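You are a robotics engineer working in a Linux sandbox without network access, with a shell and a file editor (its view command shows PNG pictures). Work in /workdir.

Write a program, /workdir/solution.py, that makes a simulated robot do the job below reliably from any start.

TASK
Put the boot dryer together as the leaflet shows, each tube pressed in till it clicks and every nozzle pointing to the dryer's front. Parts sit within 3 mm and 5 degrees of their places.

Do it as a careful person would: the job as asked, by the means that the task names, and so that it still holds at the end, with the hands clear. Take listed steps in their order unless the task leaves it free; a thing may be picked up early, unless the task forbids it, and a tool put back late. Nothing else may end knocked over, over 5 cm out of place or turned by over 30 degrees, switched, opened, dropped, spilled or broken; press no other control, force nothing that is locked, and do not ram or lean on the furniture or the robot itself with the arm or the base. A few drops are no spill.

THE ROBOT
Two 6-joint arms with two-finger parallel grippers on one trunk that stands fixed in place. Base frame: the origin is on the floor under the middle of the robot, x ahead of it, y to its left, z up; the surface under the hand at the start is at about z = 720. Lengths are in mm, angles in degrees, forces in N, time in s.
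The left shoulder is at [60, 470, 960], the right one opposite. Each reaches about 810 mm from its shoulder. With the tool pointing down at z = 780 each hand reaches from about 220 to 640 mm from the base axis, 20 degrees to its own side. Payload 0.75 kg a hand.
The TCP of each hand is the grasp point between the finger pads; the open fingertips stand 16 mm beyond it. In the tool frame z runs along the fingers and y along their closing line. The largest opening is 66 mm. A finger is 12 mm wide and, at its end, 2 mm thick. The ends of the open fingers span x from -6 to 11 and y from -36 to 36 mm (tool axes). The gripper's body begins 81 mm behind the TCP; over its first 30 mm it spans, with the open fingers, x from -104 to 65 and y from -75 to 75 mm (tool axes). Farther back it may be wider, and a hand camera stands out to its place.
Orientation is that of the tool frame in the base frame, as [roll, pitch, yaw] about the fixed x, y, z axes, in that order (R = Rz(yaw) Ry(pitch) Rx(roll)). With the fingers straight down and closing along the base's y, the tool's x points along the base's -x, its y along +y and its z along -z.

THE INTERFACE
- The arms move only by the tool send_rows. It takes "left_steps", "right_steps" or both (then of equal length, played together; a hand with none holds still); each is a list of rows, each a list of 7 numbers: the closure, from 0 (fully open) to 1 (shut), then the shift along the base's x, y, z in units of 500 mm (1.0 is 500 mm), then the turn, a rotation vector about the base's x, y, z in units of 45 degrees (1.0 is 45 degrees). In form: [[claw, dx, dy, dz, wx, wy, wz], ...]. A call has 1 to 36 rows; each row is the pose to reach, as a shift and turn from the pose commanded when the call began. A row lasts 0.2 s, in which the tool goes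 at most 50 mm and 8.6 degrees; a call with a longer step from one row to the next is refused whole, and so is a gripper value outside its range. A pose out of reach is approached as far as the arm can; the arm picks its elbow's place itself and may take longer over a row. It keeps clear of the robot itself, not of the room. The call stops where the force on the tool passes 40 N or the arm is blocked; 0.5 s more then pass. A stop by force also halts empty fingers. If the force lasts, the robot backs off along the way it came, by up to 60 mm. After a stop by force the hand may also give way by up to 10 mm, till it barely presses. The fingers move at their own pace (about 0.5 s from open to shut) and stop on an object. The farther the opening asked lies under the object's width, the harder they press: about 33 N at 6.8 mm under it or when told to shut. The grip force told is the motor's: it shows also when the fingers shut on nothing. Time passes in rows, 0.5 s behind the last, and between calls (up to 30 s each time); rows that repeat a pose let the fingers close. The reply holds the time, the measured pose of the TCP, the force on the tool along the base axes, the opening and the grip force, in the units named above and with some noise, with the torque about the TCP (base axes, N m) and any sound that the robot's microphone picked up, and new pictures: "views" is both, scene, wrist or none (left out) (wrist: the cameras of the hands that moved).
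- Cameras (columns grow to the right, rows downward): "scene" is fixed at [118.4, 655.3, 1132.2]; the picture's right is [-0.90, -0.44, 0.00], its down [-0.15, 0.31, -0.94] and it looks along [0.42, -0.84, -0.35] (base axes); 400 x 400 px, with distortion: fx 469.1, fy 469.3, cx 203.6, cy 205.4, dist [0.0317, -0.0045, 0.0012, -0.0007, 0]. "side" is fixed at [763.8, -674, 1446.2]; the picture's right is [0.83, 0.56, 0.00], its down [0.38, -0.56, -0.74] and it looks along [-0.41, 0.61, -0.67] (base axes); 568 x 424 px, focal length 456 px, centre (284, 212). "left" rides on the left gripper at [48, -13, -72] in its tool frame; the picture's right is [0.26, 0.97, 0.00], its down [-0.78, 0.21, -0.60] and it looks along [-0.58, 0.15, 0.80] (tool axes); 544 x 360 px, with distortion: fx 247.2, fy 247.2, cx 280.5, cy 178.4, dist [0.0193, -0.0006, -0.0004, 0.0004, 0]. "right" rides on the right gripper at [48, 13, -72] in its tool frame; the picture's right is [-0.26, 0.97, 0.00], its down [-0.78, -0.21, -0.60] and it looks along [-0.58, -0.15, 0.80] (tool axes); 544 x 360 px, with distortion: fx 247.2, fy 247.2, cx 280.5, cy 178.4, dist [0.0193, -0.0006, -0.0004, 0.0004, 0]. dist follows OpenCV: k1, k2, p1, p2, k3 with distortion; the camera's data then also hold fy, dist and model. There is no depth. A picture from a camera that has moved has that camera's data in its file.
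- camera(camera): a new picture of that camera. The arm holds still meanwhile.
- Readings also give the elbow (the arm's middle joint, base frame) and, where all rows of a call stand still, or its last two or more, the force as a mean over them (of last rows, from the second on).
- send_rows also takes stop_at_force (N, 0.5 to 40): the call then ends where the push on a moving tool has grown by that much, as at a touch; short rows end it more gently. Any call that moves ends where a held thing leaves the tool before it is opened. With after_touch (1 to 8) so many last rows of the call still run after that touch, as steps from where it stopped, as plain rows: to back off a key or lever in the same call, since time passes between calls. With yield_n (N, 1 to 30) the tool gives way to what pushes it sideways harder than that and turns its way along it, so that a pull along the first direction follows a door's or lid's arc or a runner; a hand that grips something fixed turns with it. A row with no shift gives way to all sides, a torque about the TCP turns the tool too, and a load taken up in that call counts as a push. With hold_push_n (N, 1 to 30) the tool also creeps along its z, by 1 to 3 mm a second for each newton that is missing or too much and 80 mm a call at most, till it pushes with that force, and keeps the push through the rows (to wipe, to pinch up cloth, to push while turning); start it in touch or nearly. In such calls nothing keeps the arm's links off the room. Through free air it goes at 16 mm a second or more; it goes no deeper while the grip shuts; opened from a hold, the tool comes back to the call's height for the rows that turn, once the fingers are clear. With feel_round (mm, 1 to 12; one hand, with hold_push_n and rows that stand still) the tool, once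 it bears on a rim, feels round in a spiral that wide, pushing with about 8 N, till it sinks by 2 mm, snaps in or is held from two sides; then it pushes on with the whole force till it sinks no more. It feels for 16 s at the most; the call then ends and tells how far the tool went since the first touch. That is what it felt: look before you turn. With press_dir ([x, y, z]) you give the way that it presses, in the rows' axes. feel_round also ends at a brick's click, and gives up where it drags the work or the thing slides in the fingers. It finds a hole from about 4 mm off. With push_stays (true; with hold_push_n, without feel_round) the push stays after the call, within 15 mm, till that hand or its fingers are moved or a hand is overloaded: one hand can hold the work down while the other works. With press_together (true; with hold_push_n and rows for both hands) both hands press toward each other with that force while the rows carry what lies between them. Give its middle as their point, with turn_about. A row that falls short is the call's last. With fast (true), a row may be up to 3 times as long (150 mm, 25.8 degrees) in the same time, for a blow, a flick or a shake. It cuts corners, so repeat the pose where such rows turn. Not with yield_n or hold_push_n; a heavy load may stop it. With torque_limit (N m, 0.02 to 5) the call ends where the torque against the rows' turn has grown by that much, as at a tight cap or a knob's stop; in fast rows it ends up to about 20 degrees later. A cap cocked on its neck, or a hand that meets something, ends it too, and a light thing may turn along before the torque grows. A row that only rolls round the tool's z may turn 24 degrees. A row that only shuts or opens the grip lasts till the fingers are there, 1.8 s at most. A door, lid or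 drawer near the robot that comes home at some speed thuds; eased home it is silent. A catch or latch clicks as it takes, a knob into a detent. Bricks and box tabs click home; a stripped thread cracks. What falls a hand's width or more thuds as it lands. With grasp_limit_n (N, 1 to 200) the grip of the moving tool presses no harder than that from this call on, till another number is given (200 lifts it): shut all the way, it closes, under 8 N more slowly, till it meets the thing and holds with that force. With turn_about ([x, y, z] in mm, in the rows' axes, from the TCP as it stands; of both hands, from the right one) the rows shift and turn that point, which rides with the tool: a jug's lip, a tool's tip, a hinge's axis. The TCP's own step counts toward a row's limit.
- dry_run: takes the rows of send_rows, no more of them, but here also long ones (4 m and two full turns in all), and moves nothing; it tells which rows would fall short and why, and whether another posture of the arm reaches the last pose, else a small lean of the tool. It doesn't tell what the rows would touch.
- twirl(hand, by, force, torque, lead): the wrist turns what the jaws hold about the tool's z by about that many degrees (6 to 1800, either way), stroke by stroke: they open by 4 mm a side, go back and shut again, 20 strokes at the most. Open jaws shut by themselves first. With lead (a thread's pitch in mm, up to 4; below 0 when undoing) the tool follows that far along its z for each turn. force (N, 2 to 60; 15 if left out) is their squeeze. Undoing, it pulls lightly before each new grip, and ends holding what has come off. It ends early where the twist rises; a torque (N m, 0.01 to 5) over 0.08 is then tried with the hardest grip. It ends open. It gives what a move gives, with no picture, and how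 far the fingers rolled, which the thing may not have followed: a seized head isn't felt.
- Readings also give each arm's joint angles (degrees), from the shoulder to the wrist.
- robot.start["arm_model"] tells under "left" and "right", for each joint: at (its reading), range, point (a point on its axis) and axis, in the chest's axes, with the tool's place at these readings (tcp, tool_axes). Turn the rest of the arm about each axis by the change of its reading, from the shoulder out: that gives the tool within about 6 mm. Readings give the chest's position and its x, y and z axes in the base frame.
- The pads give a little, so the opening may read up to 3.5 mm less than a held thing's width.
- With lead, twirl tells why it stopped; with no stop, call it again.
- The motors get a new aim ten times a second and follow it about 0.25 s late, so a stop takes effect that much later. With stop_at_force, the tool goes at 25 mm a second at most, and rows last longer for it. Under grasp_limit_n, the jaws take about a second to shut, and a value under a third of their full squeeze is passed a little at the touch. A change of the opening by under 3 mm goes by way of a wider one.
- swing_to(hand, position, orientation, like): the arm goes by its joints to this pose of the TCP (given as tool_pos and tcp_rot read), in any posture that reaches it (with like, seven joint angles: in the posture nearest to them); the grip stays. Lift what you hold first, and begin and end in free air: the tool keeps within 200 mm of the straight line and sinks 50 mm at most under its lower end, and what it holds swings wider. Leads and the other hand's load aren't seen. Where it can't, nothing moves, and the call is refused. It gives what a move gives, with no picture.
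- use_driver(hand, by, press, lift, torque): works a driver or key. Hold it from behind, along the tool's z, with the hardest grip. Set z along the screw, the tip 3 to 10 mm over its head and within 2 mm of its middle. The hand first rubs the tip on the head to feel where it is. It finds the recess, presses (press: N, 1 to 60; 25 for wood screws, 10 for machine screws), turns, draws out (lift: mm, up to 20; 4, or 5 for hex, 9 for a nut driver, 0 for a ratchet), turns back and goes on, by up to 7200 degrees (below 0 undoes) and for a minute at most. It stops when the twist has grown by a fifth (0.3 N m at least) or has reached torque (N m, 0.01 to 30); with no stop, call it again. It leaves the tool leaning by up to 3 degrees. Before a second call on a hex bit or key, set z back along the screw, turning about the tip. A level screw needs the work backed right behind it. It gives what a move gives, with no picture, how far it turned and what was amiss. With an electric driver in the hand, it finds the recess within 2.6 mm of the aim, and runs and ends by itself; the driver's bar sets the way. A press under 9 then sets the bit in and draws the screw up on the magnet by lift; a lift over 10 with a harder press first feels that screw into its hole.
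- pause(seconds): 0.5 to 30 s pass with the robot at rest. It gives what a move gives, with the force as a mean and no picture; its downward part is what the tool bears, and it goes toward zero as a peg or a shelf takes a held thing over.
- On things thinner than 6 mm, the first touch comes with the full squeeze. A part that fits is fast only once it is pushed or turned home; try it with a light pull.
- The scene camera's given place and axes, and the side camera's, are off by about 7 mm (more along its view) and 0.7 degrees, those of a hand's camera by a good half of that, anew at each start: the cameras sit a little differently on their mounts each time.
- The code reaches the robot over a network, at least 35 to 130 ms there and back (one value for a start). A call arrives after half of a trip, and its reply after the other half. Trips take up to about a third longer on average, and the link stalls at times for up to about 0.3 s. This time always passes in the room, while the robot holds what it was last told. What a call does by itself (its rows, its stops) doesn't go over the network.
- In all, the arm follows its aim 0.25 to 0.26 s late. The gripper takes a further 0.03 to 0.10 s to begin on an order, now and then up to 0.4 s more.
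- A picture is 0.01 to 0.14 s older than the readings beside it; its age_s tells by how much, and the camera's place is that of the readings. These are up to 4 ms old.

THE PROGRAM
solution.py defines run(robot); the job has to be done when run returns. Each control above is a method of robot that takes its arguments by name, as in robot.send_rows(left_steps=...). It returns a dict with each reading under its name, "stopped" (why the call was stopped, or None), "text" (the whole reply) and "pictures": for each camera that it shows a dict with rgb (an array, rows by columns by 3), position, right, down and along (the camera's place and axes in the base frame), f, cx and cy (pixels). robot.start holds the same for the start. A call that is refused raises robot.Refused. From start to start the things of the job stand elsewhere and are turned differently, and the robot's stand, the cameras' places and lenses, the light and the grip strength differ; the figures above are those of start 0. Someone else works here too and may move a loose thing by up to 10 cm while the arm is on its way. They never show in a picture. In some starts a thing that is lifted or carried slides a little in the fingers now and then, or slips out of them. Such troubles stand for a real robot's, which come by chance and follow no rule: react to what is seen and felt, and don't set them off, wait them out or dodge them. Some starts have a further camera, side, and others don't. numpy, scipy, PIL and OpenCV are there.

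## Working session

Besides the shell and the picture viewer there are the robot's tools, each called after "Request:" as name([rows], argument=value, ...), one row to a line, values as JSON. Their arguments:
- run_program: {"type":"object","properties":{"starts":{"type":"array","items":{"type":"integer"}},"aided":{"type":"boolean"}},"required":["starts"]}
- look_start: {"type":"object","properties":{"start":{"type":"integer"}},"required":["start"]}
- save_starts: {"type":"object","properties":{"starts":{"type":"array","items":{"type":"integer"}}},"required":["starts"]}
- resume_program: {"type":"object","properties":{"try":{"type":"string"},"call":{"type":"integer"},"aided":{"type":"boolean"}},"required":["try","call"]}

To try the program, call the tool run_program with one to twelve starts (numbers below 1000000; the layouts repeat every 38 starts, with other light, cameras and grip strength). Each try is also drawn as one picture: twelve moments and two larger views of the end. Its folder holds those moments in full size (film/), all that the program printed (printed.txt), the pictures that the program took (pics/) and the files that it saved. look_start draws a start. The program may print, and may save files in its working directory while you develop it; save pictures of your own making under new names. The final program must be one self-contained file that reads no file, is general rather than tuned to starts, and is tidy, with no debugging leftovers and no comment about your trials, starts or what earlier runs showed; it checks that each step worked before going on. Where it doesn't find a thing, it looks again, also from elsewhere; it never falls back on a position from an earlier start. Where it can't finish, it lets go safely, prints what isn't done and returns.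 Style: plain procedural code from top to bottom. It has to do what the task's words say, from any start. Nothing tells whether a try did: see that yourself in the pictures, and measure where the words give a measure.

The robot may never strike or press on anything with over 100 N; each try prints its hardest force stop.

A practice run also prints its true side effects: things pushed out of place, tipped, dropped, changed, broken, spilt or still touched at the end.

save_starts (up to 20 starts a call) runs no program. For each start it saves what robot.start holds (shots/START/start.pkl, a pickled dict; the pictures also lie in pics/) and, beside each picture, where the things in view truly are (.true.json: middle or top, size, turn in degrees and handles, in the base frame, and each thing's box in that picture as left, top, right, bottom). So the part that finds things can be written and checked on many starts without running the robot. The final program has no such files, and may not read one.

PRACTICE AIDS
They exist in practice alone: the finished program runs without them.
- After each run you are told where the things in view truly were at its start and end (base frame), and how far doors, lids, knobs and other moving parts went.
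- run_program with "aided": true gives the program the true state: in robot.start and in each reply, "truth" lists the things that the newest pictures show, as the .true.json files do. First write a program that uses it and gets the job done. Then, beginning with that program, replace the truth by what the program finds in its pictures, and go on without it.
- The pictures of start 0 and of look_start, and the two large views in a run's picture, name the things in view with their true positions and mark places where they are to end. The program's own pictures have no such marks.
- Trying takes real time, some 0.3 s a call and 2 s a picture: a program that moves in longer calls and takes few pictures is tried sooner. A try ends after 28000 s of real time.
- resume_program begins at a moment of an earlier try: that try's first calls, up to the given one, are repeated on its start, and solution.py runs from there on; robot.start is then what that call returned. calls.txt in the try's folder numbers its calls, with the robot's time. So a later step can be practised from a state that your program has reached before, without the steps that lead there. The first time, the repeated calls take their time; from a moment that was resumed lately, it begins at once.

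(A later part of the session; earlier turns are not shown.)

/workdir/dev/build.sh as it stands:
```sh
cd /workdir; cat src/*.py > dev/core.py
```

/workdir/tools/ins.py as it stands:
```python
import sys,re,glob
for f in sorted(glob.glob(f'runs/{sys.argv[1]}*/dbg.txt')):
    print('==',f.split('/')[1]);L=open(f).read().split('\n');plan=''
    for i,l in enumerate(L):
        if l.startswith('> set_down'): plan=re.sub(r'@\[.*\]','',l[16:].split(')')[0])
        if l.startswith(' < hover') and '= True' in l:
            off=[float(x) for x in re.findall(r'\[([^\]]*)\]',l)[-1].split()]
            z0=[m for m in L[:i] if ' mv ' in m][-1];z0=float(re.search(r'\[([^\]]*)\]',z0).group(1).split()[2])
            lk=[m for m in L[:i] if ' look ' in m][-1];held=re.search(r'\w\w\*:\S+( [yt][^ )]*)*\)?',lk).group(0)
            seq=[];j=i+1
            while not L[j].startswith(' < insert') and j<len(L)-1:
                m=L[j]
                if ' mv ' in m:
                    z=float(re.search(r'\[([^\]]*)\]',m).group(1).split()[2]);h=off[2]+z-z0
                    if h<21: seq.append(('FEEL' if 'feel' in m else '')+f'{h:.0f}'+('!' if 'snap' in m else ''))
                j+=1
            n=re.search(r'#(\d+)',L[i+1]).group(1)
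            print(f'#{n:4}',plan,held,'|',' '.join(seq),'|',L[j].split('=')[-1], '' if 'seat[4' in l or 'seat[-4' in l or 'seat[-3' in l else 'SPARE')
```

View /workdir/start0/pics/000_side.png

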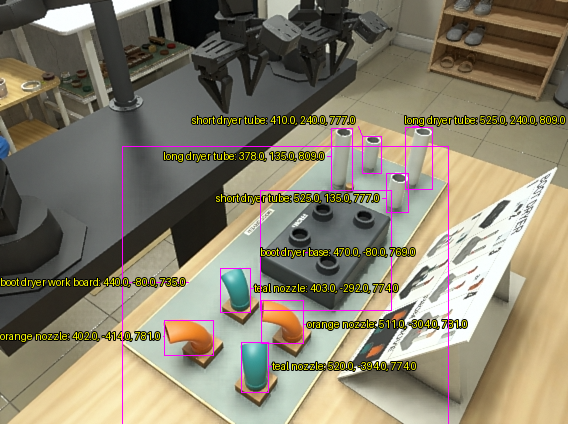

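```bash
cd /workdir; for s in 17 ; do echo "=== $s"; grep -E "^>|^ <|!!" runs/013_start$s/dbg.txt | grep -v "stops so far" | cut -c1-170 | head -150; done
```

```text
=== 17
 < board_in view = [[368.5 72.3 733.6]y0t0 0.39]  
 < board_in view = [[560.8 112.9 727.0]y-1t2 0.32]  
 < board_in view = [[366.0 50.4 731.2]y4t2 0.32]  
 < board_in view = [[366.7 66.5 731.6]y1t1 0.68]  
> survey 4 cpu 28
> look_over [0.0 270.0 30.0] -75 cpu 28
> look_over [0.0 270.0 30.0] -15 cpu 31
> look_over [0.0 -270.0 30.0] 75 cpu 32
> look_over [0.0 -270.0 30.0] 15 cpu 35
 < survey 4 = True  
> fill seat[41.8 -74.9 58.2] long cpu 46
> grasp plan(1.2 left long@[54.6 317.4 -1.5] h42 t60 rel-110) cpu 51
> set_down plan(1.2 left long@[55.1 317.4 -1.1] h42 t60 rel-110) cpu 59
 < choose_seat left plan(1.2 left long@[55.1 317.4 -1.1] h42 t60 rel-110) = [seat[41.8 -75.3 58.1] 0]  
 < choose_seat left plan(1.2 left long@[55.1 317.4 -1.1] h42 t60 rel-110) = [seat[41.8 -75.3 58.1] 0]  
 < hover left seat[41.8 -75.3 58.1] 0 = True [-0.5 -1.4 28.6] 
    #47 mv l 126.5 2 [418.5 -2.1 835.4] F [-9.5 7.7 6.1] w 35.1 q [  36   51   75   76   60 -116]  !! ['heard: snap']
 < lower left seat[42.1 -75.0 58.2] 0 = None [0.0 -1.2 0.0] 
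 < insert left seat[42.1 -75.0 58.2] 0 = True [0.0 -1.2 0.0] 
> let_go left cpu 64
 < fill seat[41.8 -74.9 58.2] long = long@[42.0 -75.0 58.1]  
> fill seat[42.0 75.0 58.1] long cpu 65
> grasp plan(1.8 left long@[-60.2 213.3 -1.1] h99 t20 rel90) cpu 67
> set_down plan(1.8 left long@[-60.0 214.6 -1.1] h99 t20 rel90) cpu 73
 < choose_seat left plan(1.8 left long@[-60.0 214.6 -1.1] h99 t20 rel90) = [seat[42.0 75.0 58.1] 120]  
 < choose_seat left plan(1.8 left long@[-60.0 214.6 -1.1] h99 t20 rel90) = [seat[42.0 75.0 58.1] 120]  
 < hover left seat[42.0 75.0 58.1] 120 = True [0.1 -0.5 29.2] 
    #83 mv l 190.5 2 [411.5 145.2 891.2] F [3.8 -2.5 8.8] w 35.9 q [  34   35   74   20   82 -120]  !! ['heard: snap']
 < lower left seat[42.3 74.7 58.0] 120 = None [-0.2 0.1 1.1] 
 < insert left seat[42.3 74.7 58.0] 120 = True [-0.2 0.1 1.1] 
> let_go left cpu 81
 < fill seat[42.0 75.0 58.1] long = long@[42.3 74.7 58.0]  
> fill seat[42.3 74.7 197.9] orange cpu 82
> grasp plan(6.1 right orange@[-60.0 -319.5 3.1] h32 t60 rel50) cpu 88
> set_down plan(6.1 right orange@[-59.5 -319.2 2.3] h32 t60 rel50) cpu 97
 < choose_seat right plan(6.1 right orange@[-59.5 -319.2 2.3] h32 t60 rel50) = [seat[42.1 74.7 198.0] 0]  
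 < choose_seat right plan(6.1 right orange@[-59.5 -319.2 2.3] h32 t60 rel50) = [seat[42.1 74.7 198.0] 0]  
 < hover right seat[42.1 74.7 198.0] 0 = True [-1.1 -0.4 30.4] 
 < lower right seat[42.4 74.9 198.0] 0 = None [0.3 0.8 5.9] 
    #123 mv r 281.8 3 [401.7 144.3 960.9] F [-5.8 -12.8 11.5] w 35.7 q [ 65  42  64 -50  21  51] {'hold_push_n': 10, 'feel_round': 4, 'press_dir': [0, 0, -1]} !! ['the ri
 < insert right seat[42.4 74.9 198.0] 0 = True [-2.5 -2.6 1.2] 
> let_go right cpu 105
 < sits_right orange@[41.2 72.8 198.4] seat[42.5 74.5 198.1] 2.50 = True  (array([-1.3, -1.7, 0.4]), np.float64(-1.4), np.float64(0.2))
 < fill seat[42.3 74.7 197.9] orange = orange@[41.2 72.8 198.4]  
> fill seat[41.6 -75.2 198.2] orange cpu 105
> grasp plan(5.9 right orange@[54.5 -215.0 2.6] h38 t20 rel0) cpu 107
> set_down plan(5.9 right orange@[54.6 -215.0 2.6] h38 t20 rel0) cpu 119
 < choose_seat right plan(5.9 right orange@[54.6 -215.0 2.6] h38 t20 rel0) = [seat[41.4 -75.6 198.0] 0]  
 < choose_seat right plan(5.9 right orange@[54.6 -215.0 2.6] h38 t20 rel0) = [seat[41.4 -75.6 198.0] 0]  
 !! FAILED travel right [41.1 -74.9 287.2]y180t160
 < hover right seat[41.4 -75.6 198.0] 0 = False [12.3 -138.8 -158.4] 
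 < choose_seat right plan(5.9 right orange@[54.6 -215.0 2.6] h38 t20 rel0) = [seat[41.4 -75.6 198.0] 0]  
 < choose_seat right plan(5.9 right orange@[54.6 -215.0 2.6] h38 t20 rel0) = [seat[41.4 -75.6 198.0] 0]  
 !! FAILED travel right [41.1 -74.9 287.2]y180t160
 < hover right seat[41.4 -75.6 198.0] 0 = False [12.3 -138.8 -158.4] 
 < choose_seat right plan(5.9 right orange@[54.6 -215.0 2.6] h38 t20 rel0) = [seat[41.4 -75.6 198.0] 0]  
 < choose_seat right plan(5.9 right orange@[54.6 -215.0 2.6] h38 t20 rel0) = [seat[41.4 -75.6 198.0] 0]  
 !! FAILED travel right [41.1 -74.9 287.2]y180t160
 < hover right seat[41.4 -75.6 198.0] 0 = False [12.3 -138.8 -158.4] 
 < choose_seat right plan(5.9 right orange@[54.6 -215.0 2.6] h38 t20 rel0) = [seat[41.4 -75.6 198.0] 0]  
 < choose_seat right plan(5.9 right orange@[54.6 -215.0 2.6] h38 t20 rel0) = [seat[41.4 -75.6 198.0] 0]  
 !! FAILED travel right [41.1 -74.9 287.2]y180t160
 < hover right seat[41.4 -75.6 198.0] 0 = False [12.3 -138.8 -158.4] 
 < choose_seat right plan(5.9 right orange@[54.6 -215.0 2.6] h38 t20 rel0) = [seat[41.4 -75.6 198.0] 0]  
 < choose_seat right plan(5.9 right orange@[54.6 -215.0 2.6] h38 t20 rel0) = [seat[41.4 -75.6 198.0] 0]  
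 !! FAILED travel right [41.1 -74.9 287.2]y180t160
 < hover right seat[41.4 -75.6 198.0] 0 = False [12.3 -138.8 -158.4] 
 < choose_seat right plan(5.9 right orange@[54.6 -215.0 2.6] h38 t20 rel0) = [seat[41.4 -75.6 198.0] 60]  
 < hover right seat[41.4 -75.6 198.0] 60 = True [0.0 -0.5 29.3] 
 < lower right seat[40.8 -76.1 197.9] 60 = None [0.4 0.5 -0.3] 
 < insert right seat[40.8 -76.1 197.9] 60 = True [0.3 0.5 -0.5] 
> let_go right cpu 146
> grasp plan(0.4 right orange@[39.4 -77.0 198.3] h29 t70 rel20) cpu 149
> set_down plan(0.4 right orange@[40.2 -76.9 198.1] h29 t70 rel20) cpu 158
 < choose_seat right plan(0.4 right orange@[40.2 -76.9 198.1] h29 t70 rel20) = [seat[40.9 -76.0 198.1] 0]  
 < choose_seat right plan(0.4 right orange@[40.2 -76.9 198.1] h29 t70 rel20) = [seat[40.9 -76.0 198.1] 0]  
 < hover right seat[40.9 -76.0 198.1] 0 = True [-0.0 -0.1 28.7] 
 < lower right seat[40.8 -76.6 198.0] 0 = None [-0.9 -0.2 0.7] 
 < insert right seat[40.8 -76.6 198.0] 0 = True [-1.8 -0.3 0.1] 
> let_go right cpu 165
 < sits_right orange@[41.1 -76.8 198.6] seat[40.8 -76.5 198.1] 2.50 = True  (array([0.2, -0.3, 0.5]), np.float64(2.0), np.float64(1.2))
 < fill seat[41.6 -75.2 198.2] orange = orange@[41.1 -76.8 198.6]  
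> fill seat[-40.7 -46.0 57.8] short cpu 166
> grasp plan(0.9 left short@[55.1 215.0 -0.8] h42 t50 rel-110) cpu 170
> set_down plan(0.9 left short@[55.7 214.9 -0.7] h42 t50 rel-110) cpu 178
 < choose_seat left plan(0.9 left short@[55.7 214.9 -0.7] h42 t50 rel-110) = [seat[-41.0 -46.6 57.8] 100]  
 < choose_seat left plan(0.9 left short@[55.7 214.9 -0.7] h42 t50 rel-110) = [seat[-41.0 -46.6 57.8] 100]  
 < hover left seat[-41.0 -46.6 57.8] 100 = True [0.1 0.8 28.7] 
    #243 mv l 497.2 2 [332.3 31.5 831.2] F [-3.2 4.6 9.4] w 34.9 q [ 73  33 103 -75  42 118]  !! ['heard: snap']
 < lower left seat[-41.6 -46.4 58.0] 100 = None [0.3 -0.2 0.2] 
 < insert left seat[-41.6 -46.4 58.0] 100 = True [0.3 -0.2 0.2] 
> let_go left cpu 188
 < fill seat[-40.7 -46.0 57.8] short = short@[-41.6 -46.4 58.0]  
> fill seat[-41.3 43.6 58.1] short cpu 189
> grasp plan(2.3 left short@[-59.8 318.8 -1.1] h43 t20 rel-140) cpu 191
> set_down plan(2.3 left short@[-59.6 319.4 -1.1] h43 t20 rel-140) cpu 196
 < choose_seat left plan(2.3 left short@[-59.6 319.4 -1.1] h43 t20 rel-140) = None  
 < choose_seat left plan(2.3 left short@[-59.6 319.4 -1.1] h43 t20 rel-140) = [seat[-135.0 120.0 0.0] 330]  
 < hover left seat[-135.0 120.0 0.0] 330 = True [-0.3 0.8 11.6] 
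 < lower left seat[-135.0 120.0 0.0] 330 = None [0.9 -1.0 -1.3] 
 < insert left seat[-135.0 120.0 0.0] 330 = True [0.5 -0.9 -0.9] 
> let_go left cpu 205
> grasp plan(2.1 left short@[-134.0 119.2 -1.2] h43 t20 rel-140) cpu 208
> set_down plan(2.1 left short@[-134.2 119.3 -1.2] h43 t20 rel-140) cpu 212
 < choose_seat left plan(2.1 left short@[-134.2 119.3 -1.2] h43 t20 rel-140) = None  
 < choose_seat left plan(2.1 left short@[-134.2 119.3 -1.2] h43 t20 rel-140) = [seat[-135.0 120.0 0.0] 330]  
 < hover left seat[-135.0 120.0 0.0] 330 = True [0.1 0.2 11.4] 
 !! FAILED go_straight left [-135.0 116.8 16.7]y12t160
 < lower left seat[-135.0 120.0 0.0] 330 = None [0.6 -2.7 -23.3] 
 < insert left seat[-135.0 120.0 0.0] 330 = True [0.6 -2.7 -23.3] 
> let_go left cpu 224
> grasp plan(2.0 left short@[-134.4 118.8 -1.4] h43 t20 rel-140) cpu 228
> set_down plan(2.0 left short@[-134.5 118.7 -1.3] h43 t20 rel-140) cpu 232
 < choose_seat left plan(2.0 left short@[-134.5 118.7 -1.3] h43 t20 rel-140) = None  
 < choose_seat left plan(2.0 left short@[-134.5 118.7 -1.3] h43 t20 rel-140) = [seat[-135.0 120.0 0.0] 330]  
 < hover left seat[-135.0 120.0 0.0] 330 = True [-1.1 -0.7 11.7] 
 < lower left seat[-135.0 120.0 0.0] 330 = None [0.9 -1.9 -1.7] 
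 < insert left seat[-135.0 120.0 0.0] 330 = True [0.5 -1.7 -0.9] 
> let_go left cpu 240
> grasp plan(2.1 left short@[-134.0 118.2 -1.3] h43 t20 rel-140) cpu 242
> set_down plan(2.1 left short@[-133.9 118.4 -1.1] h43 t20 rel-140) cpu 247
 < choose_seat left plan(2.1 left short@[-133.9 118.4 -1.1] h43 t20 rel-140) = None  
 < choose_seat left plan(2.1 left short@[-133.9 118.4 -1.1] h43 t20 rel-140) = [seat[-135.0 120.0 0.0] 330]  
 < hover left seat[-135.0 120.0 0.0] 330 = True [-1.5 1.4 11.5] 
 < lower left seat[-135.0 120.0 0.0] 330 = None [1.6 -3.4 -3.8] 
 < insert left seat[-135.0 120.0 0.0] 330 = True [0.6 -3.5 -2.8] 
> let_go left cpu 256
> grasp plan(2.2 left short@[-133.2 117.0 -1.4] h43 t20 rel-140) cpu 259
> set_down plan(2.2 left short@[-133.3 117.0 -1.3] h43 t20 rel-140) cpu 262
 < choose_seat left plan(2.2 left short@[-133.3 117.0 -1.3] h43 t20 rel-140) = [seat[-40.6 43.3 57.6] 100]  
 < choose_seat left plan(2.2 left short@[-133.3 117.0 -1.3] h43 t20 rel-140) = [seat[-40.6 43.3 57.6] 100]  
 < hover left seat[-40.6 43.3 57.6] 100 = True [-0.5 -0.6 29.8] 
 < lower left seat[-41.1 43.5 57.8] 100 = None [0.1 -0.2 0.1] 
 < insert left seat[-41.1 43.5 57.8] 100 = True [0.1 -0.2 0.1] 
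> let_go left cpu 266
 < fill seat[-41.3 43.6 58.1] short = short@[-41.2 43.4 57.8]  
> fill seat[-41.2 43.4 132.7] teal cpu 267
> grasp plan(6.9 right teal@[55.4 -319.8 2.4] h38 t40 rel0) cpu 271
 !! FAILED clear_way left [0.0 -35.0 110.0 0.0 90.0 0.0]
 !! FAILED travel right [25.7 -284.4 89.7]y130t140
> grasp plan(7.5 right teal@[55.4 -319.8 2.4] h38 t40 rel0) cpu 277
 !! FAILED clear_way left [0.0 -35.0 110.0 0.0 90.0 0.0]
 !! FAILED travel right [25.7 -284.4 89.7]y130t140
> grasp plan(7.5 right teal@[55.4 -319.8 2.4] h35 t40 rel0) cpu 283
 !! FAILED clear_way left [0.0 -35.0 110.0 0.0 90.0 0.0]
 !! FAILED travel right [27.4 -286.4 86.6]y130t140
> grasp plan(7.7 right teal@[-59.4 -214.7 2.8] h38 t30 rel0) cpu 294
 !! FAILED clear_way left [0.0 -35.0 110.0 0.0 90.0 0.0]
 !! FAILED travel right [-91.8 -199.5 96.9]y155t149
> grasp plan(8.2 right teal@[-59.4 -214.7 2.8] h38 t30 rel0) cpu 311
```

```bash
cd /workdir; python tools/ins.py 013 | cut -c1-200
```

```text
== 013_start0
#41   2.4 right long h56 t50 rel40 lo*:0.87/141(1,0,-2 t0/1) | 20 16 15 14 9 7 4 2 1! |  True [0.7 0.7 -0.4]  
#77   1.1 left long h42 t60 rel-90 lo*:0.73/154(1,-1,-1) | 20 16 15 12 8 6 3 1 1 0! 0 |  True [1.2 -0.3 0.1]  
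#117  2.7 right orange h34 t60 rel60 or*:0.77/206(-1,-3,0 y-2.1 t0/2) | 20 17 17 17 17 18 11 FEEL4 |  True [-2.3 -2.3 0.2]  
#154  4.0 right orange h38 t20 rel0 or*:0.64/327(1,-1,-0 y-0.3 t0/1) | 20 18 15 12 9 6 3 1 1 1 1 1 |  True [-0.9 -0.5 1.1]  
#194  1.1 left short h42 t50 rel40 sh*:0.77/172(1,-1,-0) te:0.86/19 te:0.72/116(0,-0,-0 y-2.0) | 17 17 15 12 9 8 4 2 0! |  True [-0.1 0.2 0.3]  
#231  0.9 left short h42 t50 rel0 sh*:0.75/169(1,-1,-0) | 20 16 14 13 10 7 4 1 0! |  True [0.7 -0.5 0.3]  
#266  1.3 right teal h35 t40 rel0 te*:0.69/357(-1,-1,1 y-3.1 t0/2) | 21 18 15 11 8 6 4 2 2 2 2 2 |  True [0.1 0.4 1.7]  
#305  0.4 left teal h30 t60 rel0 te*:0.79/338(1,-1,-0 y0.5 t0/1) | 19 15 12 9 6 3 0 0 0 0 0 0 |  True [0.2 -1.0 0.2]  
#346  1.6 right teal h38 t40 rel0 te*:0.70/351(-1,-1,1 y-2.7 t0/2) | 19 16 13 11 8 4 3 3 2 2 2 2 |  True [-0.7 0.5 1.2]  
== 013_start1
#40   1.1 left long h42 t60 rel-90 lo*:0.76/163(-0,-1,-0) | 20 20 17 13 11 8 5 2 2 1 0! 0 |  True [0.2 -1.1 0.1]  
#79   2.8 left long h56 t60 rel0 lo*:0.80/143(-0,-2,-1) | 21 16 13 11 7 7 3 1 1 -0! -0 |  True [1.2 -1.2 -0.6]  
#117  4.7 right orange h32 t60 rel50 or*:0.81/194(-1,-2,0 y-3.0 t1/4) | 17 13 6 6 4 3 2 1 1 2 |  True [-1.5 -1.4 1.7]  
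#153  10.0 right orange h38 t20 rel0 or*:0.75/329(-0,-0,-1 y-0.9) | 18 16 13 10 7 4 1 0 0 0 -0 0 |  True [1.7 0.7 -0.1]  SPARE
#193  1.3 right orange h36 t60 rel0 or*:0.83/207(-2,-0,-0 y0.8 t0/2) | 20 16 13 10 7 4 2 1 1 1 1 1 |  True [-1.1 0.6 0.7]  
#235  0.8 left short h42 t50 rel-100 sh*:0.68/186(-0,-1,-0 t0/1) | 19 18 15 12 11 8 5 2 2 1! 0 |  True [0.3 0.1 0.1]  
#275  0.8 left short h42 t50 rel-60 sh*:0.71/191(-0,-0,-1) | 19 15 13 10 8 4 2 0! |  True [0.4 0.2 -0.0]  
#329  3.2 right teal h32 t60 rel20 te*:0.74/341(0,-1,-0 y-0.1 t0/1) | 20 15 12 6 4 3 1 1 1 1 1 |  True [0.9 0.4 1.1]  
#368  1.6 right teal h38 t40 rel0 te*:0.70/348(-2,-0,1 y-2.0 t0/2) | 21 16 15 13 10 7 3 2 2 2 1 1 1 |  True [-0.9 0.4 1.0]  
== 013_start14
#37   1.1 left long h42 t60 rel-100 lo*:0.76/163(1,-2,-1) | 21 18 15 14 11 8 6 3 0 -1! |  True [0.7 -1.4 -0.6]  
#74   1.6 left long h56 t50 rel40 lo*:0.81/129(1,-1,-2 t0/1) | 19 16 15 12 9 5 2 0 -0 -1! -1 |  True [0.7 -0.0 -0.8]  
#129  3.8 right orange h32 t60 rel40 or*:0.83/210(-3,-1,-1 y-2.0 t1/3) | 13 11 11 10 9 8 6 3 2 3 |  True [-2.0 -1.6 2.6]  
#165  10.5 right orange h38 t20 rel0 or*:0.75/247(0,0,-1 y-1.9 t0/1) | 19 17 11 10 8 2 1 1 1 1 8 FEEL-0 |  True [0.3 -8.2 -0.4]  
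#206  0.5 right orange h28 t80 rel20 or*:0.72/218(-4,0,-1 y-1.9 t0/5) | 20 19 16 13 11 9 8 6 5 4 2 2 1 1 |  True [0.1 -0.1 0.8]  
#247  0.4 left orange h29 t70 rel0 or*:0.83/260(-2,-1,-2 y-0.6 t0/1) | 18 15 14 14 14 14 12 FEEL1 |  True [9.5 -2.0 1.4]  
#282  0.4 left orange h29 t70 rel0 or*:0.81/259(-1,-0,-1 y-0.2 t0/1) | 19 16 12 10 7 4 1 0 0 -0 -1 -0 |  True [-1.2 -0.9 -0.2]  
#324  1.0 left short h42 t50 rel-100 sh*:0.71/196(2,0,-1) | 17 16 11 10 7 4 1 0 -1! -0 |  True [0.6 -0.4 0.1]  
#361  1.5 left short h42 t50 rel80 sh*:0.74/177(1,-0,-0) | 20 17 14 12 8 6 3 0 -1! |  True [0.5 -0.7 -0.1]  SPARE
#397  6.7 right teal h38 t40 rel0 te*:0.64/375(-1,-0,0 y-2.3 t0/2) | 18 15 12 11 8 2 2 1 2 2 2 |  True [-0.6 0.3 1.7]  SPARE
#438  0.4 left teal h31 t50 rel0 te*:0.67/350(1,-0,-0 y0.2 t0/1) | 21 16 14 11 8 4 2 1 1 1 0 1 |  True [-0.0 -1.2 1.2]  SPARE
#479  1.5 right teal h38 t40 rel0 te*:0.72/378(-1,-0,0 y-2.7 t0/2) | 18 16 12 10 8 3 2 2 1 1 1 1 |  True [-0.6 0.7 1.2]  
== 013_start16
#39   1.5 right long h42 t60 rel20 lo*:0.85/161(-1,-1,0 t0/1) | 19 15 11 10 9 7 3 1 0! |  True [0.3 -0.4 0.3]  
#75   1.1 left long h42 t60 rel-90 lo*:0.67/165(-0,-0,0) | 20 20 16 15 13 10 4 2 2 1 1 0! 0 |  True [1.5 -0.4 0.2]  
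#116  2.8 right orange h38 t40 rel0 or*:0.71/146(-3,-0,1 y1.2 t1/2) | 19 19 18 17 17 17 14 FEEL2 |  True [-0.4 1.0 1.4]  
#153  0.4 right orange h29 t70 rel0 or*:0.81/256(-4,-1,0 y0.2) | 18 15 15 15 15 15 12 FEEL-3 |  True [-0.6 0.2 0.4]  
#192  3.9 right orange h38 t20 rel0 or*:0.64/345(-2,0,0 y-0.7) | 21 17 17 16 12 10 6 3 0 0 0 0 0 0 |  True [-0.3 -0.1 0.4]  
#235  3.9 left short h82 t80 rel-110 sh*:0.81/95(1,-1,2) | 18 14 13 9 8 4 3 2! |  True [1.5 0.5 1.8]  
#271  0.9 left short h42 t50 rel0 sh*:0.74/197(-1,-1,1) | 17 17 12 11 7 5 2 1 0! |  True [0.4 -0.3 0.1]  
#309  1.4 right teal h38 t40 rel0 te*:0.69/384(-2,-0,0 y-2.2 t0/2) | 19 16 13 11 8 4 2 2 2 1 1 1 |  True [0.4 0.1 1.3]  
#349  2.2 right teal h35 t40 rel0 te*:0.67/416(-2,-1,0 y-4.4 t1/2) | 20 16 13 9 8 5 3 2 2 1 1 1 |  True [-0.7 0.3 0.6]  
#386  0.9 right teal h35 t40 rel0 te*:0.66/424(-2,-1,0 y-4.2 t0/2) | 18 16 12 11 7 5 3 2 2 2 1 1 1 |  True [-0.2 0.5 0.5]  
#426  0.9 right teal h29 t70 rel80 te*:0.78/252(-2,-2,-1 y-0.1 t0/1) | 20 17 15 14 10 5 2 0 0 -0 -0 -0 -0 |  True [0.3 -1.7 -0.2]  
== 013_start17
#37   1.2 left long h42 t60 rel-110 lo*:0.67/156(-0,-1,-0 t0/1) | 18 17 15 11 8 6 2 1 -0! |  True [0.0 -1.2 0.0]  
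#74   1.8 left long h99 t20 rel90 lo*:0.87/131(-1,0,0) | 19 14 11 10 7 5 2 1! |  True [-0.2 0.1 1.1]  
#109  6.1 right orange h32 t60 rel50 or*:0.81/209(-2,-1,0 y-3.1 t0/3) | 18 14 14 13 10 10 7 6 6 6 FEEL3 |  True [-2.5 -2.6 1.2]  
#149  5.9 right orange h38 t20 rel0 or*:0.40/337(2,1,-2 y0.1 t0/1) | 21 18 16 10 9 6 3 0 -0 -0 -0 -1 -0 |  True [0.3 0.5 -0.5]  
#191  0.4 right orange h29 t70 rel20 or*:0.85/218(-2,0,-1 y-1.9 t0/2) | 21 19 16 14 11 6 5 2 1 2 1 1 1 |  True [-1.8 -0.3 0.1]  
#233  0.9 left short h42 t50 rel-110 sh*:0.71/182(-0,0,-0) | 19 17 15 11 8 6 4 2 1! |  True [0.3 -0.2 0.2]  
#269  2.3 left short h43 t20 rel-140 sh*:0.76/172(1,-0,-0 t0/1) | 8 5 2 -0 -1 -1 -1 -1 -1 |  True [0.5 -0.9 -0.9]  SPARE
#301  2.1 left short h43 t20 rel-140 sh*:0.77/178(0,0,-0) | 8 5 2 -1 -1 -2 -2 -5 -5 -9 -10 -18 -21 -23 -23 -23 -23 |  True [0.6 -2.7 -23.3]  SPARE
#341  2.0 left short h43 t20 rel-140 sh*:0.79/178(1,-1,-1) | 8 4 2 -1 -1 -1 -1 -2 -2 |  True [0.5 -1.7 -0.9]  SPARE
#373  2.1 left short h43 t20 rel-140 sh*:0.77/178(1,0,-1 t1/1) | 10 7 3 -0 -1 -1 -1 -4 -4 -4 |  True [0.6 -3.5 -2.8]  SPARE
#406  2.2 left short h43 t20 rel-140 sh*:0.86/178(-1,0,-1) te:0.82/45 | 18 15 12 9 6 2 1 0! |  True [0.1 -0.2 0.1]  
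== 013_start18
#37   1.5 left long h42 t60 rel-80 lo*:0.78/151(1,-2,-1) | 19 19 16 15 11 9 6 4 1 0 -1! -1 |  True [0.8 -1.9 -0.4]  
#76   1.6 left long h56 t50 rel30 lo*:0.83/158(0,-1,-1 t0/1) | 20 20 16 16 12 9 8 5 2 0 -1! |  True [1.0 0.0 -0.5]  
#116  6.6 right orange h30 t60 rel50 or*:0.81/236(-1,-1,-0 y-0.6 t1/1) | 20 16 14 11 9 5 3 2 1 1 1 1 |  True [-0.4 0.2 0.5]  
#157  0.4 left orange h29 t70 rel30 or*:0.83/238(-3,-2,-1 y-1.6 t0/1) | 21 18 16 12 8 6 2 1 0 0 -0 -0 -0 |  True [-0.8 -1.3 -0.2]  
#199  10.5 right orange h38 t20 rel0 or*:0.29/289(2,12,36 y3.2 t0/63) | 17 16 15 11 10 7 5 4 1 -2 -3 -3 -3 |  True [1.6 5.7 -2.8]  SPARE
== 013_start23
#36   4.1 right long h125 t70 rel80 lo*:0.75/98(0,-0,1 t0/1) | 20 17 16 13 9 6 3 2 2 1! 1 |  True [1.2 0.1 1.1]  
#74   1.2 left long h42 t60 rel-80 lo*:0.84/154(0,-1,0) | 19 16 14 11 10 6 3 2 2 2 1! 1 |  True [1.6 -1.9 -0.0]  
#114  2.3 right orange h32 t60 rel10 or*:0.75/220(-2,-1,0 y0.4 t0/1) | 20 20 14 14 12 10 7 4 1 1 1 1 1 1 |  True [-1.5 0.5 0.3]  
#154  8.2 right orange h38 t10 rel180 or*:0.68/164(-0,0,1 y0.2 t0/1) | 19 16 13 10 7 3 1 1 1 1 1 1 |  True [1.6 -0.2 1.1]  SPARE
#194  1.1 right orange h36 t60 rel0 or*:0.82/220(-3,0,-0 y-0.1 t0/2) | 20 16 13 11 8 5 3 2 2 1 1 1 |  True [-0.3 0.3 1.2]  
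#240  3.4 left short h83 t70 rel10 sh*:0.86/94(-0,-1,-0 t1/2) | 20 19 20 16 13 9 8 5 2 2 1! 1 |  True [0.3 -0.4 -0.2]  
#277  0.8 left short h42 t50 rel40 sh*:0.79/176(-1,-0,0) | 17 16 14 10 7 5 2 2 0! |  True [0.3 -0.0 0.1]  
#314  1.1 right teal h35 t40 rel0 te*:0.56/374(-2,-1,0 y-7.6 t0/4) | 21 20 16 14 11 8 5 2 2 2 2 2 2 |  True [-0.3 1.7 1.4]  
#353  0.4 left teal h29 t70 rel-20 te*:0.80/406(-2,-0,-1 y0.6 t0/1) | 20 16 15 15 15 15 15 FEEL0 |  True [0.3 -0.4 0.8]  
#392  1.4 right teal h38 t40 rel0 te*:0.66/407(-2,-0,0 y-1.3 t1/2) | 19 15 12 9 7 4 2 2 1 1 1 1 |  True [-0.1 0.2 0.9]  
== 013_start29
#37   3.2 left long h56 t60 rel-80 lo*:0.81/133(-0,-0,0 t0/1) | 20 19 17 16 9 8 7 5 2 2 1! 1 |  True [0.6 -0.9 0.7]  
#76   1.2 left long h42 t60 rel20 lo*:0.78/164(-1,-1,0) | 20 18 15 13 9 5 2 2 1! 1 |  True [0.4 -0.6 0.2]  
#113  3.7 right orange h32 t60 rel50 or*:0.80/225(-2,-1,-0 y-2.9 t0/2) | FEEL0 |  True [0.3 -0.0 0.3]  
#145  9.8 right orange h38 t20 rel0 or*:0.59/116(2,-1,-1 y5.4) | 19 17 13 10 7 4 1 1 1 0 0 0 |  True [0.8 0.6 0.1]  SPARE
#189  1.1 right orange h36 t60 rel0 or*:0.81/231(-2,1,-0 y1.0 t1/2) | 20 17 14 13 11 10 7 4 2 2 2 2 1 2 |  True [-1.5 0.6 0.7]  
#231  0.8 left short h42 t50 rel-90 sh*:0.64/197(-1,0,0) | 20 18 13 13 8 6 3 2 1 1! 1 |  True [0.2 -0.4 0.3]  
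#270  0.8 left short h42 t50 rel-60 sh*:0.77/199(-1,-0,0) | 16 14 12 10 7 4 2 1! |  True [0.5 -0.0 0.3]  
#306  2.5 right teal h32 t60 rel10 te*:0.78/460(-1,-1,-0 y-0.2 t0/2) | 18 17 14 12 9 6 3 2 2 2 1 1 1 |  True [1.1 -0.3 0.6]  
#348  1.5 right teal h38 t40 rel0 te*:0.67/452(-1,-1,1 y-5.1 t0/2) | 20 20 16 13 12 8 7 3 2 2 2 2 2 |  True [0.4 0.0 1.1]  
#386  0.4 right teal h29 t70 rel10 te*:0.80/479(-1,-0,-0 y0.1 t0/1) | 17 15 14 11 7 4 2 2 1 1 1 1 |  True [1.2 0.2 0.5]  
== 013_start36
#37   1.8 right long h99 t20 rel20 lo*:0.84/102(-0,1,-1) | 19 17 15 12 9 5 3 0 -1! |  True [0.9 0.3 -1.2]  
#75   1.0 left long h42 t60 rel-110 lo*:0.80/166(-0,-0,0 t0/1) | 19 14 12 9 6 4 2 1! |  True [0.2 0.0 0.5]  
#111  6.2 right orange h38 t30 rel0 or*:0.51/226(1,-1,-1 y-5.1 t0/3) | 19 19 16 13 11 7 4 1 1 1 1 1 1 |  True [-0.4 0.4 -0.2]  
#152  0.4 left orange h30 t60 rel-100 or*:0.66/223(-1,-1,0 y1.2 t0/1) | 18 15 13 10 7 4 3 3 2 2 2 2 |  True [-0.2 -0.2 1.5]  
#201  4.1 right orange h30 t0 rel-170 or*:0.77/130(-1,-1,2 y-0.9 t0/1) | 20 17 16 12 10 8 4 3 2 2 2 3 |  True [1.5 -0.1 3.0]  
#242  1.0 left short h42 t50 rel-140 sh*:0.77/189(-0,-0,0) | 20 16 16 12 10 6 6 2 2 0! 0 |  True [0.5 0.2 0.2]  
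#281  0.9 left short h42 t50 rel0 sh*:0.78/189(-1,0,1 t0/1) | 21 18 16 12 11 8 4 2 1! |  True [0.1 0.2 0.4]  
#317  1.9 right teal h35 t40 rel0 te*:0.65/391(-2,0,0 y-4.2 t0/2) | 20 18 16 12 9 7 4 2 2 1 1 1 1 |  True [-0.2 0.6 0.7]  
#357  0.4 left teal h29 t70 rel-30 te*:0.81/389(-1,-0,0 y0.0 t0/1) | 20 16 14 11 8 5 2 2 1 1 1 1 |  True [0.8 -0.3 0.5]  
#401  7.6 right teal h35 t20 rel180 te*:0.78/211(-0,-0,0 y0.1) | 18 15 12 10 7 4 1 0 0 0 0 1 |  True [1.9 0.8 0.7]  SPARE
#475  1.5 right teal h35 t40 rel0 te*:0.68/419(-2,-0,-0 y-4.1 t0/2) | 20 17 13 10 7 5 2 2 2 1 1 1 |  True [0.1 -0.0 0.7]  
#512  1.5 right teal h35 t40 rel0 te*:0.56/401(-0,-0,-0 y-5.6 t1/3) | 20 19 16 13 11 8 5 2 2 2 2 1 1 |  True [0.7 1.6 0.8]  
#550  1.6 right teal h35 t40 rel0 te*:0.60/441(-2,-0,-0 y-6.2 t0/3) | 19 16 13 11 8 6 2 2 2 2 1 1 |  True [0.6 0.5 1.2]  
#588  1.6 right teal h35 t40 rel0 te*:0.61/438(-0,-1,0 y-5.8 t0/3) | 18 16 16 16 15 15 12 FEEL1 |  True [-0.5 0.5 1.2]  
== 013_start4
#37   1.3 left long h42 t60 rel-90 lo*:0.74/163(0,-0,1) | 17 13 12 9 6 6 4 2 1 1 1 -0 -1 -3! -3 |  True [1.1 -5.7 -3.4]  
#78   1.6 left long h56 t50 rel20 lo*:0.83/137(-0,1,-1) | 19 14 11 9 4 1 1 0! 0 |  True [1.0 0.1 -0.3]  
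#150  4.0 right orange h34 t70 rel30 or*:0.83/236(-2,-0,0 y-1.3 t1/1) | 21 16 16 15 15 13 5 1 1 1 0 0 1 |  True [-1.0 -0.8 0.7]  
#191  10.2 right orange h38 t20 rel0 or*:0.63/331(0,-0,0 y1.9) | 19 16 12 9 6 3 1 -0 -0 -0 -2 -4 -4 -4 |  True [1.1 3.0 -4.4]  SPARE
#233  1.3 right orange h36 t60 rel0 or*:0.79/225(-2,0,-0 y1.1 t0/2) | 20 16 16 16 16 15 13 FEEL-0 |  True [-0.0 -1.8 0.3]  
#267  0.4 right orange h29 t70 rel0 or*:0.81/255(-1,0,-1 y0.1 t0/1) | 20 14 13 11 7 5 2 0 0 -0 -0 0 |  True [-1.1 0.1 -0.0]  
#309  0.8 left short h42 t50 rel-100 sh*:0.86/174(-1,0,0 t0/1) | 20 16 13 9 7 4 2 2 1! 1 |  True [1.2 -0.3 0.2]  
#348  0.8 left short h42 t50 rel-60 sh*:0.77/186(-1,1,0) | 19 18 16 13 10 8 5 2 0! |  True [0.2 -0.1 0.1]  
#384  1.9 right teal h34 t60 rel0 te*:0.79/464(-2,1,0 y0.2 t0/2) | 17 14 10 9 8 5 4 1 0 0 0 0 |  True [0.2 0.1 0.1]  
#424  1.5 right teal h38 t40 rel0 te*:0.69/406(-2,1,0 y-1.6 t0/2) | 20 14 12 11 8 6 2 1 1 1 0 1 |  True [-0.1 -0.1 0.6]  
== 013_start7
#129  3.3 left long h96 t80 rel-90 lo*:0.85/123(-1,-2,-0) | 20 19 12 11 9 6 3 3 2! 2 |  True [-1.0 -0.9 1.2]  
#225  1.3 left long h42 t60 rel20 lo*:0.80/168(0,-2,-1) | 21 18 15 13 10 6 3 1 0! |  True [0.7 -0.8 -0.1]  
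#320  9.3 right orange h38 t20 rel0 or*:0.73/322(1,-1,-1 y-1.0) | 19 19 18 14 12 9 5 4 1 0 0 -0 -0 0 |  True [0.3 -0.3 0.5]  
#408  0.4 right orange h29 t70 rel20 or*:0.80/193(-2,-1,0 y-0.7 t0/1) | 18 18 17 17 17 17 17 FEEL2 |  True [-1.0 -0.3 -0.1]  
#445  6.1 right orange h34 t60 rel-170 or*:0.74/189(-0,-2,0 y0.1) | 19 17 16 16 16 16 13 FEEL1 |  True [1.4 -8.5 0.2]  
#498  0.6 right orange h30 t60 rel100 or*:0.62/229(1,-3,-1 y2.5 t1/3) |  |  False [-1.1 -9.3 35.7]  SPARE
#517  0.6 right orange h30 t60 rel100 or*:0.57/233(1,-4,-2 y2.3 t0/5) | 19 17 13 10 8 6 4 -1 -6 -8 -10 -14 -15 -18 -21 -25 -28 -30 |  True [1.1 -2.2 -30.0]  SPARE
== 013_start9
#37   1.4 left long h42 t60 rel-110 lo*:0.80/153(0,-1,-0 t0/1) | 16 13 10 8 6 4 2 1 0! 0 |  True [0.7 -1.4 -0.3]  
#77   1.6 left long h56 t50 rel20 lo*:0.81/153(1,0,-1) | 20 16 15 14 8 7 5 1 1 -1! -1 |  True [1.7 0.2 -0.8]  
#115  5.8 right orange h32 t60 rel30 or*:0.83/224(-2,-2,-0 y-1.8 t0/2) | 18 17 17 16 16 14 FEEL1 |  True [-0.9 1.2 0.4]  
#150  0.4 left orange h29 t70 rel0 or*:0.85/242(-2,-1,-1 y0.1 t0/1) | 20 16 16 16 16 16 15 FEEL1 |  True [-2.2 -0.3 0.1]  
#187  4.6 right orange h38 t20 rel0 or*:0.65/302(1,-1,-2 y-4.7 t0/2) | 20 17 11 10 8 4 0 0 -0 -0 -0 0 |  True [-0.1 -0.3 -0.8]  
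#238  0.4 right orange h31 t50 rel100 or*:0.54/215(1,-3,-2 y1.7 t0/3) | 19 17 17 17 17 17 FEEL16 |  False [1.3 3.1 16.4]  SPARE
#261  0.4 right orange h31 t50 rel100 or*:0.52/216(-0,-3,-2 y3.5 t0/5) | 20 16 16 16 16 15 16 FEEL14 |  False [4.6 -7.1 14.7]  SPARE
#284  0.4 right orange h31 t50 rel100 or*:0.52/214(-0,-3,-2 y4.9 t0/4) | 20 20 20 19 19 19 FEEL16 |  False [3.9 -8.6 15.1]  SPARE
#307  0.4 right orange h31 t50 rel100 or*:0.52/219(0,-3,-3 y5.3 t0/8) | 20 16 15 15 15 15 15 FEEL13 |  False [2.6 -8.3 13.1]  SPARE
#332  0.4 right orange h31 t50 rel100 or*:0.53/250(-3,-0,-3 y4.3 t0/12) | 18 17 14 13 13 12 12 12 12 FEEL-5 |  True [-11.7 6.0 -4.5]  SPARE
```

```bash
cd /workdir; sh dev/build.sh; grep -n "look" runs/013_start0/dbg.txt | grep "\*" | cut -c1-190 | sed -n 12,60p
```

```text
103:   #71 look l  [0.9 0.2 -0.1 0.1 -0.1 0.1] lo*:0.83/155(-0,-1,-2 t1/1) lo:0.72/35
105:   #73 look l  [0.5 -0.9 1.1 -0.1 -0.1 0.0] ba:0.80/112(0,-1,-0 y0.0) lo*:0.77/154(0,-1,-1) lo:0.73/34
108:   #76 look l  [0.1 0.0 -0.0 -0.0 -0.1 0.0] ba:0.78/145(0,-1,-0 y-0.0) lo*:0.73/154(1,-1,-1) lo:0.69/35
144:   #105 look r  [-0.2 -0.3 0.3 0.0 -0.0 0.0] bo:0.77/241 or*:0.77/168(-0,-1,-0 y-3.2 t5/7) or:0.75/40
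146:   #107 look r  [0.0 0.3 0.4 0.0 -0.1 0.0] bo:0.82/191 ba:0.53/20 or*:0.79/215(0,-2,-1 y-3.1 t6/7) te:0.73/44 or:0.68/49
151:   #109 look r  [0.0 0.0 0.0 0.0 0.0 0.0] or*:0.29/211(-3,-5,1 y-5.5 t18/15)
153:   #111 look r  [-0.1 0.0 -0.2 -0.0 0.0 0.0] lo:0.95/33 or*:0.76/200(-2,-3,-1 y-2.4 t1/3)
155:   #113 look r  [-0.1 0.0 -0.2 0.0 0.0 -0.0] lo:0.84/122(0,-1,-1) or*:0.78/200(-1,-3,0 y-2.0 t1/3)
158:   #116 look r  [-0.2 0.1 -0.2 0.0 -0.0 0.0] lo:0.77/133(0,-1,-1) or*:0.77/206(-1,-3,0 y-2.1 t0/2)
170:   #126 look r  [0.0 -0.1 -0.3 0.0 -0.0 -0.0] lo:0.69/96(0,-1,-1) or*:0.74/184(-1,-3,-0 y-1.4 t1/3)
172:   #128 look r  [0.9 -0.7 -0.1 -0.0 -0.0 -0.0] lo:0.64/39 or*:0.70/187(-0,-3,-1 y-1.2)
192:   #142 look r  [0.0 0.8 0.4 -0.1 0.1 -0.0] bo:0.83/215 or*:0.72/299(0,-0,-1 y1.1 t2/0)
194:   #144 look r  [-0.1 0.4 0.5 -0.1 -0.0 0.0] bo:0.89/160 or*:0.65/328(0,-1,-1 y-0.3 t1/0) te:0.67/84(0,0,-0 y-2.5)
195:   #144 look r  [-0.1 0.3 0.5 -0.0 -0.0 0.0] bo:0.89/160 or*:0.66/326(-0,-1,-1 y-0.6) te:0.68/85(0,0,-0 y-2.5)
200:   #146 look r  [0.7 -0.3 -0.2 0.2 0.2 -0.3] bo:0.71/151 ba:0.57/31 lo:0.88/18 lo:0.61/104(2,-1,-2) or*:0.63/325(1,-1,-1 y-0.1 t2/1) te:0.74/81(0,0,-0 y-2.4)
202:   #148 look r  [0.3 0.1 -0.0 0.1 0.2 -0.2] bo:0.87/123 lo:0.73/98(2,-1,-2) or*:0.61/328(1,-1,-1 y0.6 t0/1) te:0.71/97(0,-0,-0 y-2.4)
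203:   #148 look r  [0.1 0.1 -0.1 0.1 0.2 -0.1] bo:0.88/123 lo:0.74/98(2,-1,-2) or*:0.62/327(1,-1,-1 y0.5 t0/1) te:0.72/97(0,-0,-0 y-2.3)
205:   #150 look r  [0.0 -0.1 -0.2 0.0 0.2 -0.1] bo:0.77/121 lo:0.68/101(1,-1,-2) or*:0.63/326(1,-2,-1 y-0.2 t1/1) te:0.73/98(0,-0,-0 y-2.3)
206:   #150 look r  [-0.0 -0.1 -0.2 0.0 0.2 -0.1] bo:0.77/122 lo:0.69/100(1,-1,-2) or*:0.62/326(1,-2,-1 y-0.4 t1/1) te:0.73/98(0,-0,-0 y-2.3)
209:   #153 look r  [-0.2 -0.1 -0.1 0.0 0.1 -0.1] bo:0.81/129 ba:0.45/17 lo:0.75/102(1,-1,-2) or*:0.63/325(1,-1,-0 y-0.2 t0/1) te:0.72/98(0,-0,-0 y-2.2)
210:   #153 look r  [-0.2 -0.1 -0.1 0.0 0.1 -0.1] bo:0.81/129 ba:0.51/17 lo:0.75/102(1,-1,-2) or*:0.64/327(1,-1,-0 y-0.3 t0/1) te:0.72/97(0,-0,-0 y-2.2)
227:   #168 look r  [-0.4 0.3 -0.3 -0.0 0.1 -0.2] bo:0.80/144 ba:0.82/30 lo:0.87/80(1,-1,-2) or*:0.70/310(1,-1,-0 y-0.7) te:0.74/88(0,-0,-0 y-2.2)
248:   #182 look l  [0.0 0.1 0.2 0.0 -0.0 0.0] bo:0.85/35 sh*:0.71/174(1,-1,0)
250:   #184 look l  [-0.0 0.2 0.2 0.1 0.0 0.0] bo:0.91/51 sh*:0.78/171(0,-1,-0 t0/1)
255:   #186 look l  [0.0 0.6 0.2 -0.1 -0.0 -0.0] bo:0.79/83 ba:0.70/75(2,-2,-0 y0.8) lo:0.79/93(2,-1,-1) sh*:0.76/172(1,-1,-1 t2/3) or:0.82/33 lo:0.77/48 te:0.70/84(0,-0,-0 y-2.1)
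257:   #188 look l  [-0.1 0.1 -0.1 -0.0 0.1 0.0] bo:0.80/157 ba:0.59/124(1,-2,-0 y0.6) sh*:0.77/173(1,-2,-1) te:0.71/117(0,-0,-0 y-2.1)
259:   #190 look l  [0.1 0.1 -0.1 -0.1 0.0 0.1] bo:0.79/147 ba:0.69/154(1,-2,-0 y0.5) sh*:0.77/171(1,-2,-0) te:0.73/115(0,-0,-0 y-2.0)
262:   #193 look l  [0.0 0.1 -0.0 -0.1 -0.0 -0.0] bo:0.79/140 ba:0.74/156(1,-2,-0 y0.5) sh*:0.77/172(1,-1,-0) te:0.86/19 te:0.72/116(0,-0,-0 y-2.0)
295:   #219 look l  [0.1 -0.0 0.1 -0.0 -0.0 0.0] bo:0.84/24 ba:0.80/33 sh*:0.74/169(1,-1,0)
297:   #221 look l  [0.0 0.1 0.0 0.1 -0.0 -0.0] bo:0.88/24 ba:0.88/24 sh*:0.81/168(1,-1,-0 t1/1)
302:   #223 look l  [-0.0 0.1 -0.0 0.0 0.1 0.1] bo:0.84/31 ba:0.65/30 lo:0.70/49 lo:0.83/54 sh*:0.77/169(1,-1,-0 t1/1) or:0.80/42
304:   #225 look l  [0.1 0.0 -0.0 0.0 -0.0 0.1] bo:0.83/18 ba:0.67/203(1,-2,-0 y0.3) sh:0.84/76(1,-1,-1) lo:0.76/36 sh*:0.71/169(1,-2,-1 t1/1)
305:   #225 look l  [0.1 0.1 -0.0 0.0 -0.0 0.1] bo:0.83/18 ba:0.65/204(1,-2,-0 y0.2) sh:0.84/76(1,-1,-1) lo:0.76/35 sh*:0.71/169(1,-2,-1 t1/1)
307:   #227 look l  [0.1 0.0 -0.3 0.0 -0.0 0.1] ba:0.70/236(1,-2,-0 y0.2) lo:0.65/37 sh:0.83/58 or:0.73/17 lo:0.78/26 sh*:0.74/168(1,-2,-1 t1/1)
310:   #230 look l  [0.1 -0.1 -0.1 -0.0 0.0 -0.0] ba:0.68/276(1,-2,-0 y0.2) lo:0.69/34 sh:0.89/40 sh*:0.75/169(1,-1,-0)
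341:   #254 look r  [-0.1 0.5 0.3 -0.1 -0.1 -0.1] bo:0.73/254 te*:0.66/350(-1,-0,0 y-3.3 t2/0)
343:   #256 look r  [-0.1 0.2 0.2 -0.1 -0.1 -0.1] bo:0.84/295 ba:0.73/21 te*:0.65/382(-0,0,-0 y-4.1 t2/0)
344:   #256 look r  [-0.1 0.3 0.3 -0.1 -0.1 -0.1] bo:0.85/295 ba:0.79/21 te*:0.66/374(-1,0,-0 y-4.0 t2/0)
349:   #258 look r  [0.4 -0.0 -0.0 0.1 -0.0 -0.1] bo:0.86/131 ba:0.81/68(1,-1,-0 y0.4) lo:0.81/67(1,-1,-1) sh:0.96/43 or:0.76/45 te*:0.65/365(0,-2,-0 y-4.4 t0/2) lo:0.63/30 te:0.76/92(0,-0,-
351:   #260 look r  [-0.2 -0.2 -0.1 0.1 0.1 -0.0] bo:0.70/36 ba:0.70/96(1,-1,-0 y0.3) lo:0.74/42 sh:0.91/113(1,-1,-1) or:0.81/106(1,-2,-1 y-0.7) te*:0.68/365(0,-1,0 y-3.7 t1/3) lo:0.79/61(2,
353:   #262 look r  [-0.3 -0.1 -0.2 0.0 0.1 -0.1] bo:0.68/27 ba:0.73/97(1,-1,-0 y0.2) lo:0.72/44 sh:0.94/116(1,-1,-1) or:0.88/61(1,-2,-1 y-0.5) te*:0.69/359(0,-1,0 y-3.4 t0/2) lo:0.80/61(2,-
356:   #265 look r  [-0.2 -0.2 -0.3 0.1 0.1 -0.0] bo:0.70/27 ba:0.69/103(1,-1,-0 y0.2) lo:0.77/36 sh:0.93/131(1,-1,-1) te*:0.69/357(-1,-1,1 y-3.1 t0/2) lo:0.82/49 sh:0.70/101(1,-1,-0)
373:   #280 look r  [-0.3 -0.1 -0.4 -0.0 0.1 0.1] bo:0.84/22 ba:0.63/139(1,-1,-0 y0.2) lo:0.76/28 sh:0.91/158(1,-1,-1) or:0.95/19 te*:0.68/318(-0,-1,0 y-3.9 t1/2) lo:0.75/31 sh:0.94/87(1,-1,
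391:   #294 look l  [0.2 0.6 -0.1 -0.0 0.0 0.0] bo:0.91/18 ba:0.92/24 sh:0.74/50 te*:0.84/271(1,-2,-1 y0.4 t0/1) lo:0.70/48 sh:0.90/86(1,-1,-0)
393:   #296 look l  [0.4 0.3 0.1 0.1 0.1 -0.0] lo:0.73/16 te*:0.79/351(0,-1,-1 y0.0 t1/1) lo:0.66/71(2,-1,-1) sh:0.74/135(1,-1,-0) or:0.81/36
399:   #299 look l  [0.3 0.2 0.0 0.1 0.0 0.0] lo:0.77/49 te*:0.79/338(-0,-2,-1 y0.6 t2/2) lo:0.71/61(2,-2,-1) sh:0.76/46 or:0.75/69(0,-1,-1 y-0.1)
401:   #301 look l  [0.2 0.1 -0.2 0.1 0.0 0.0] lo:0.73/35 te*:0.79/336(1,-2,-0 y-0.3) lo:0.71/71(2,-2,-1) sh:0.72/86(0,-1,-0) or:0.79/47
404:   #304 look l  [-0.2 0.1 0.0 0.1 0.1 0.0] bo:0.84/16 lo:0.60/22 te*:0.79/338(1,-1,-0 y0.5 t0/1) lo:0.68/76(2,-2,-1) sh:0.73/153(0,-1,-0) or:0.65/29
422:   #320 look l  [-0.2 0.5 -0.1 -0.0 -0.1 0.0] bo:0.93/16 ba:0.88/34 sh:0.70/59 te*:0.80/283(1,-2,-0 y0.6) lo:0.65/57 sh:0.78/87(1,-1,-0)
```

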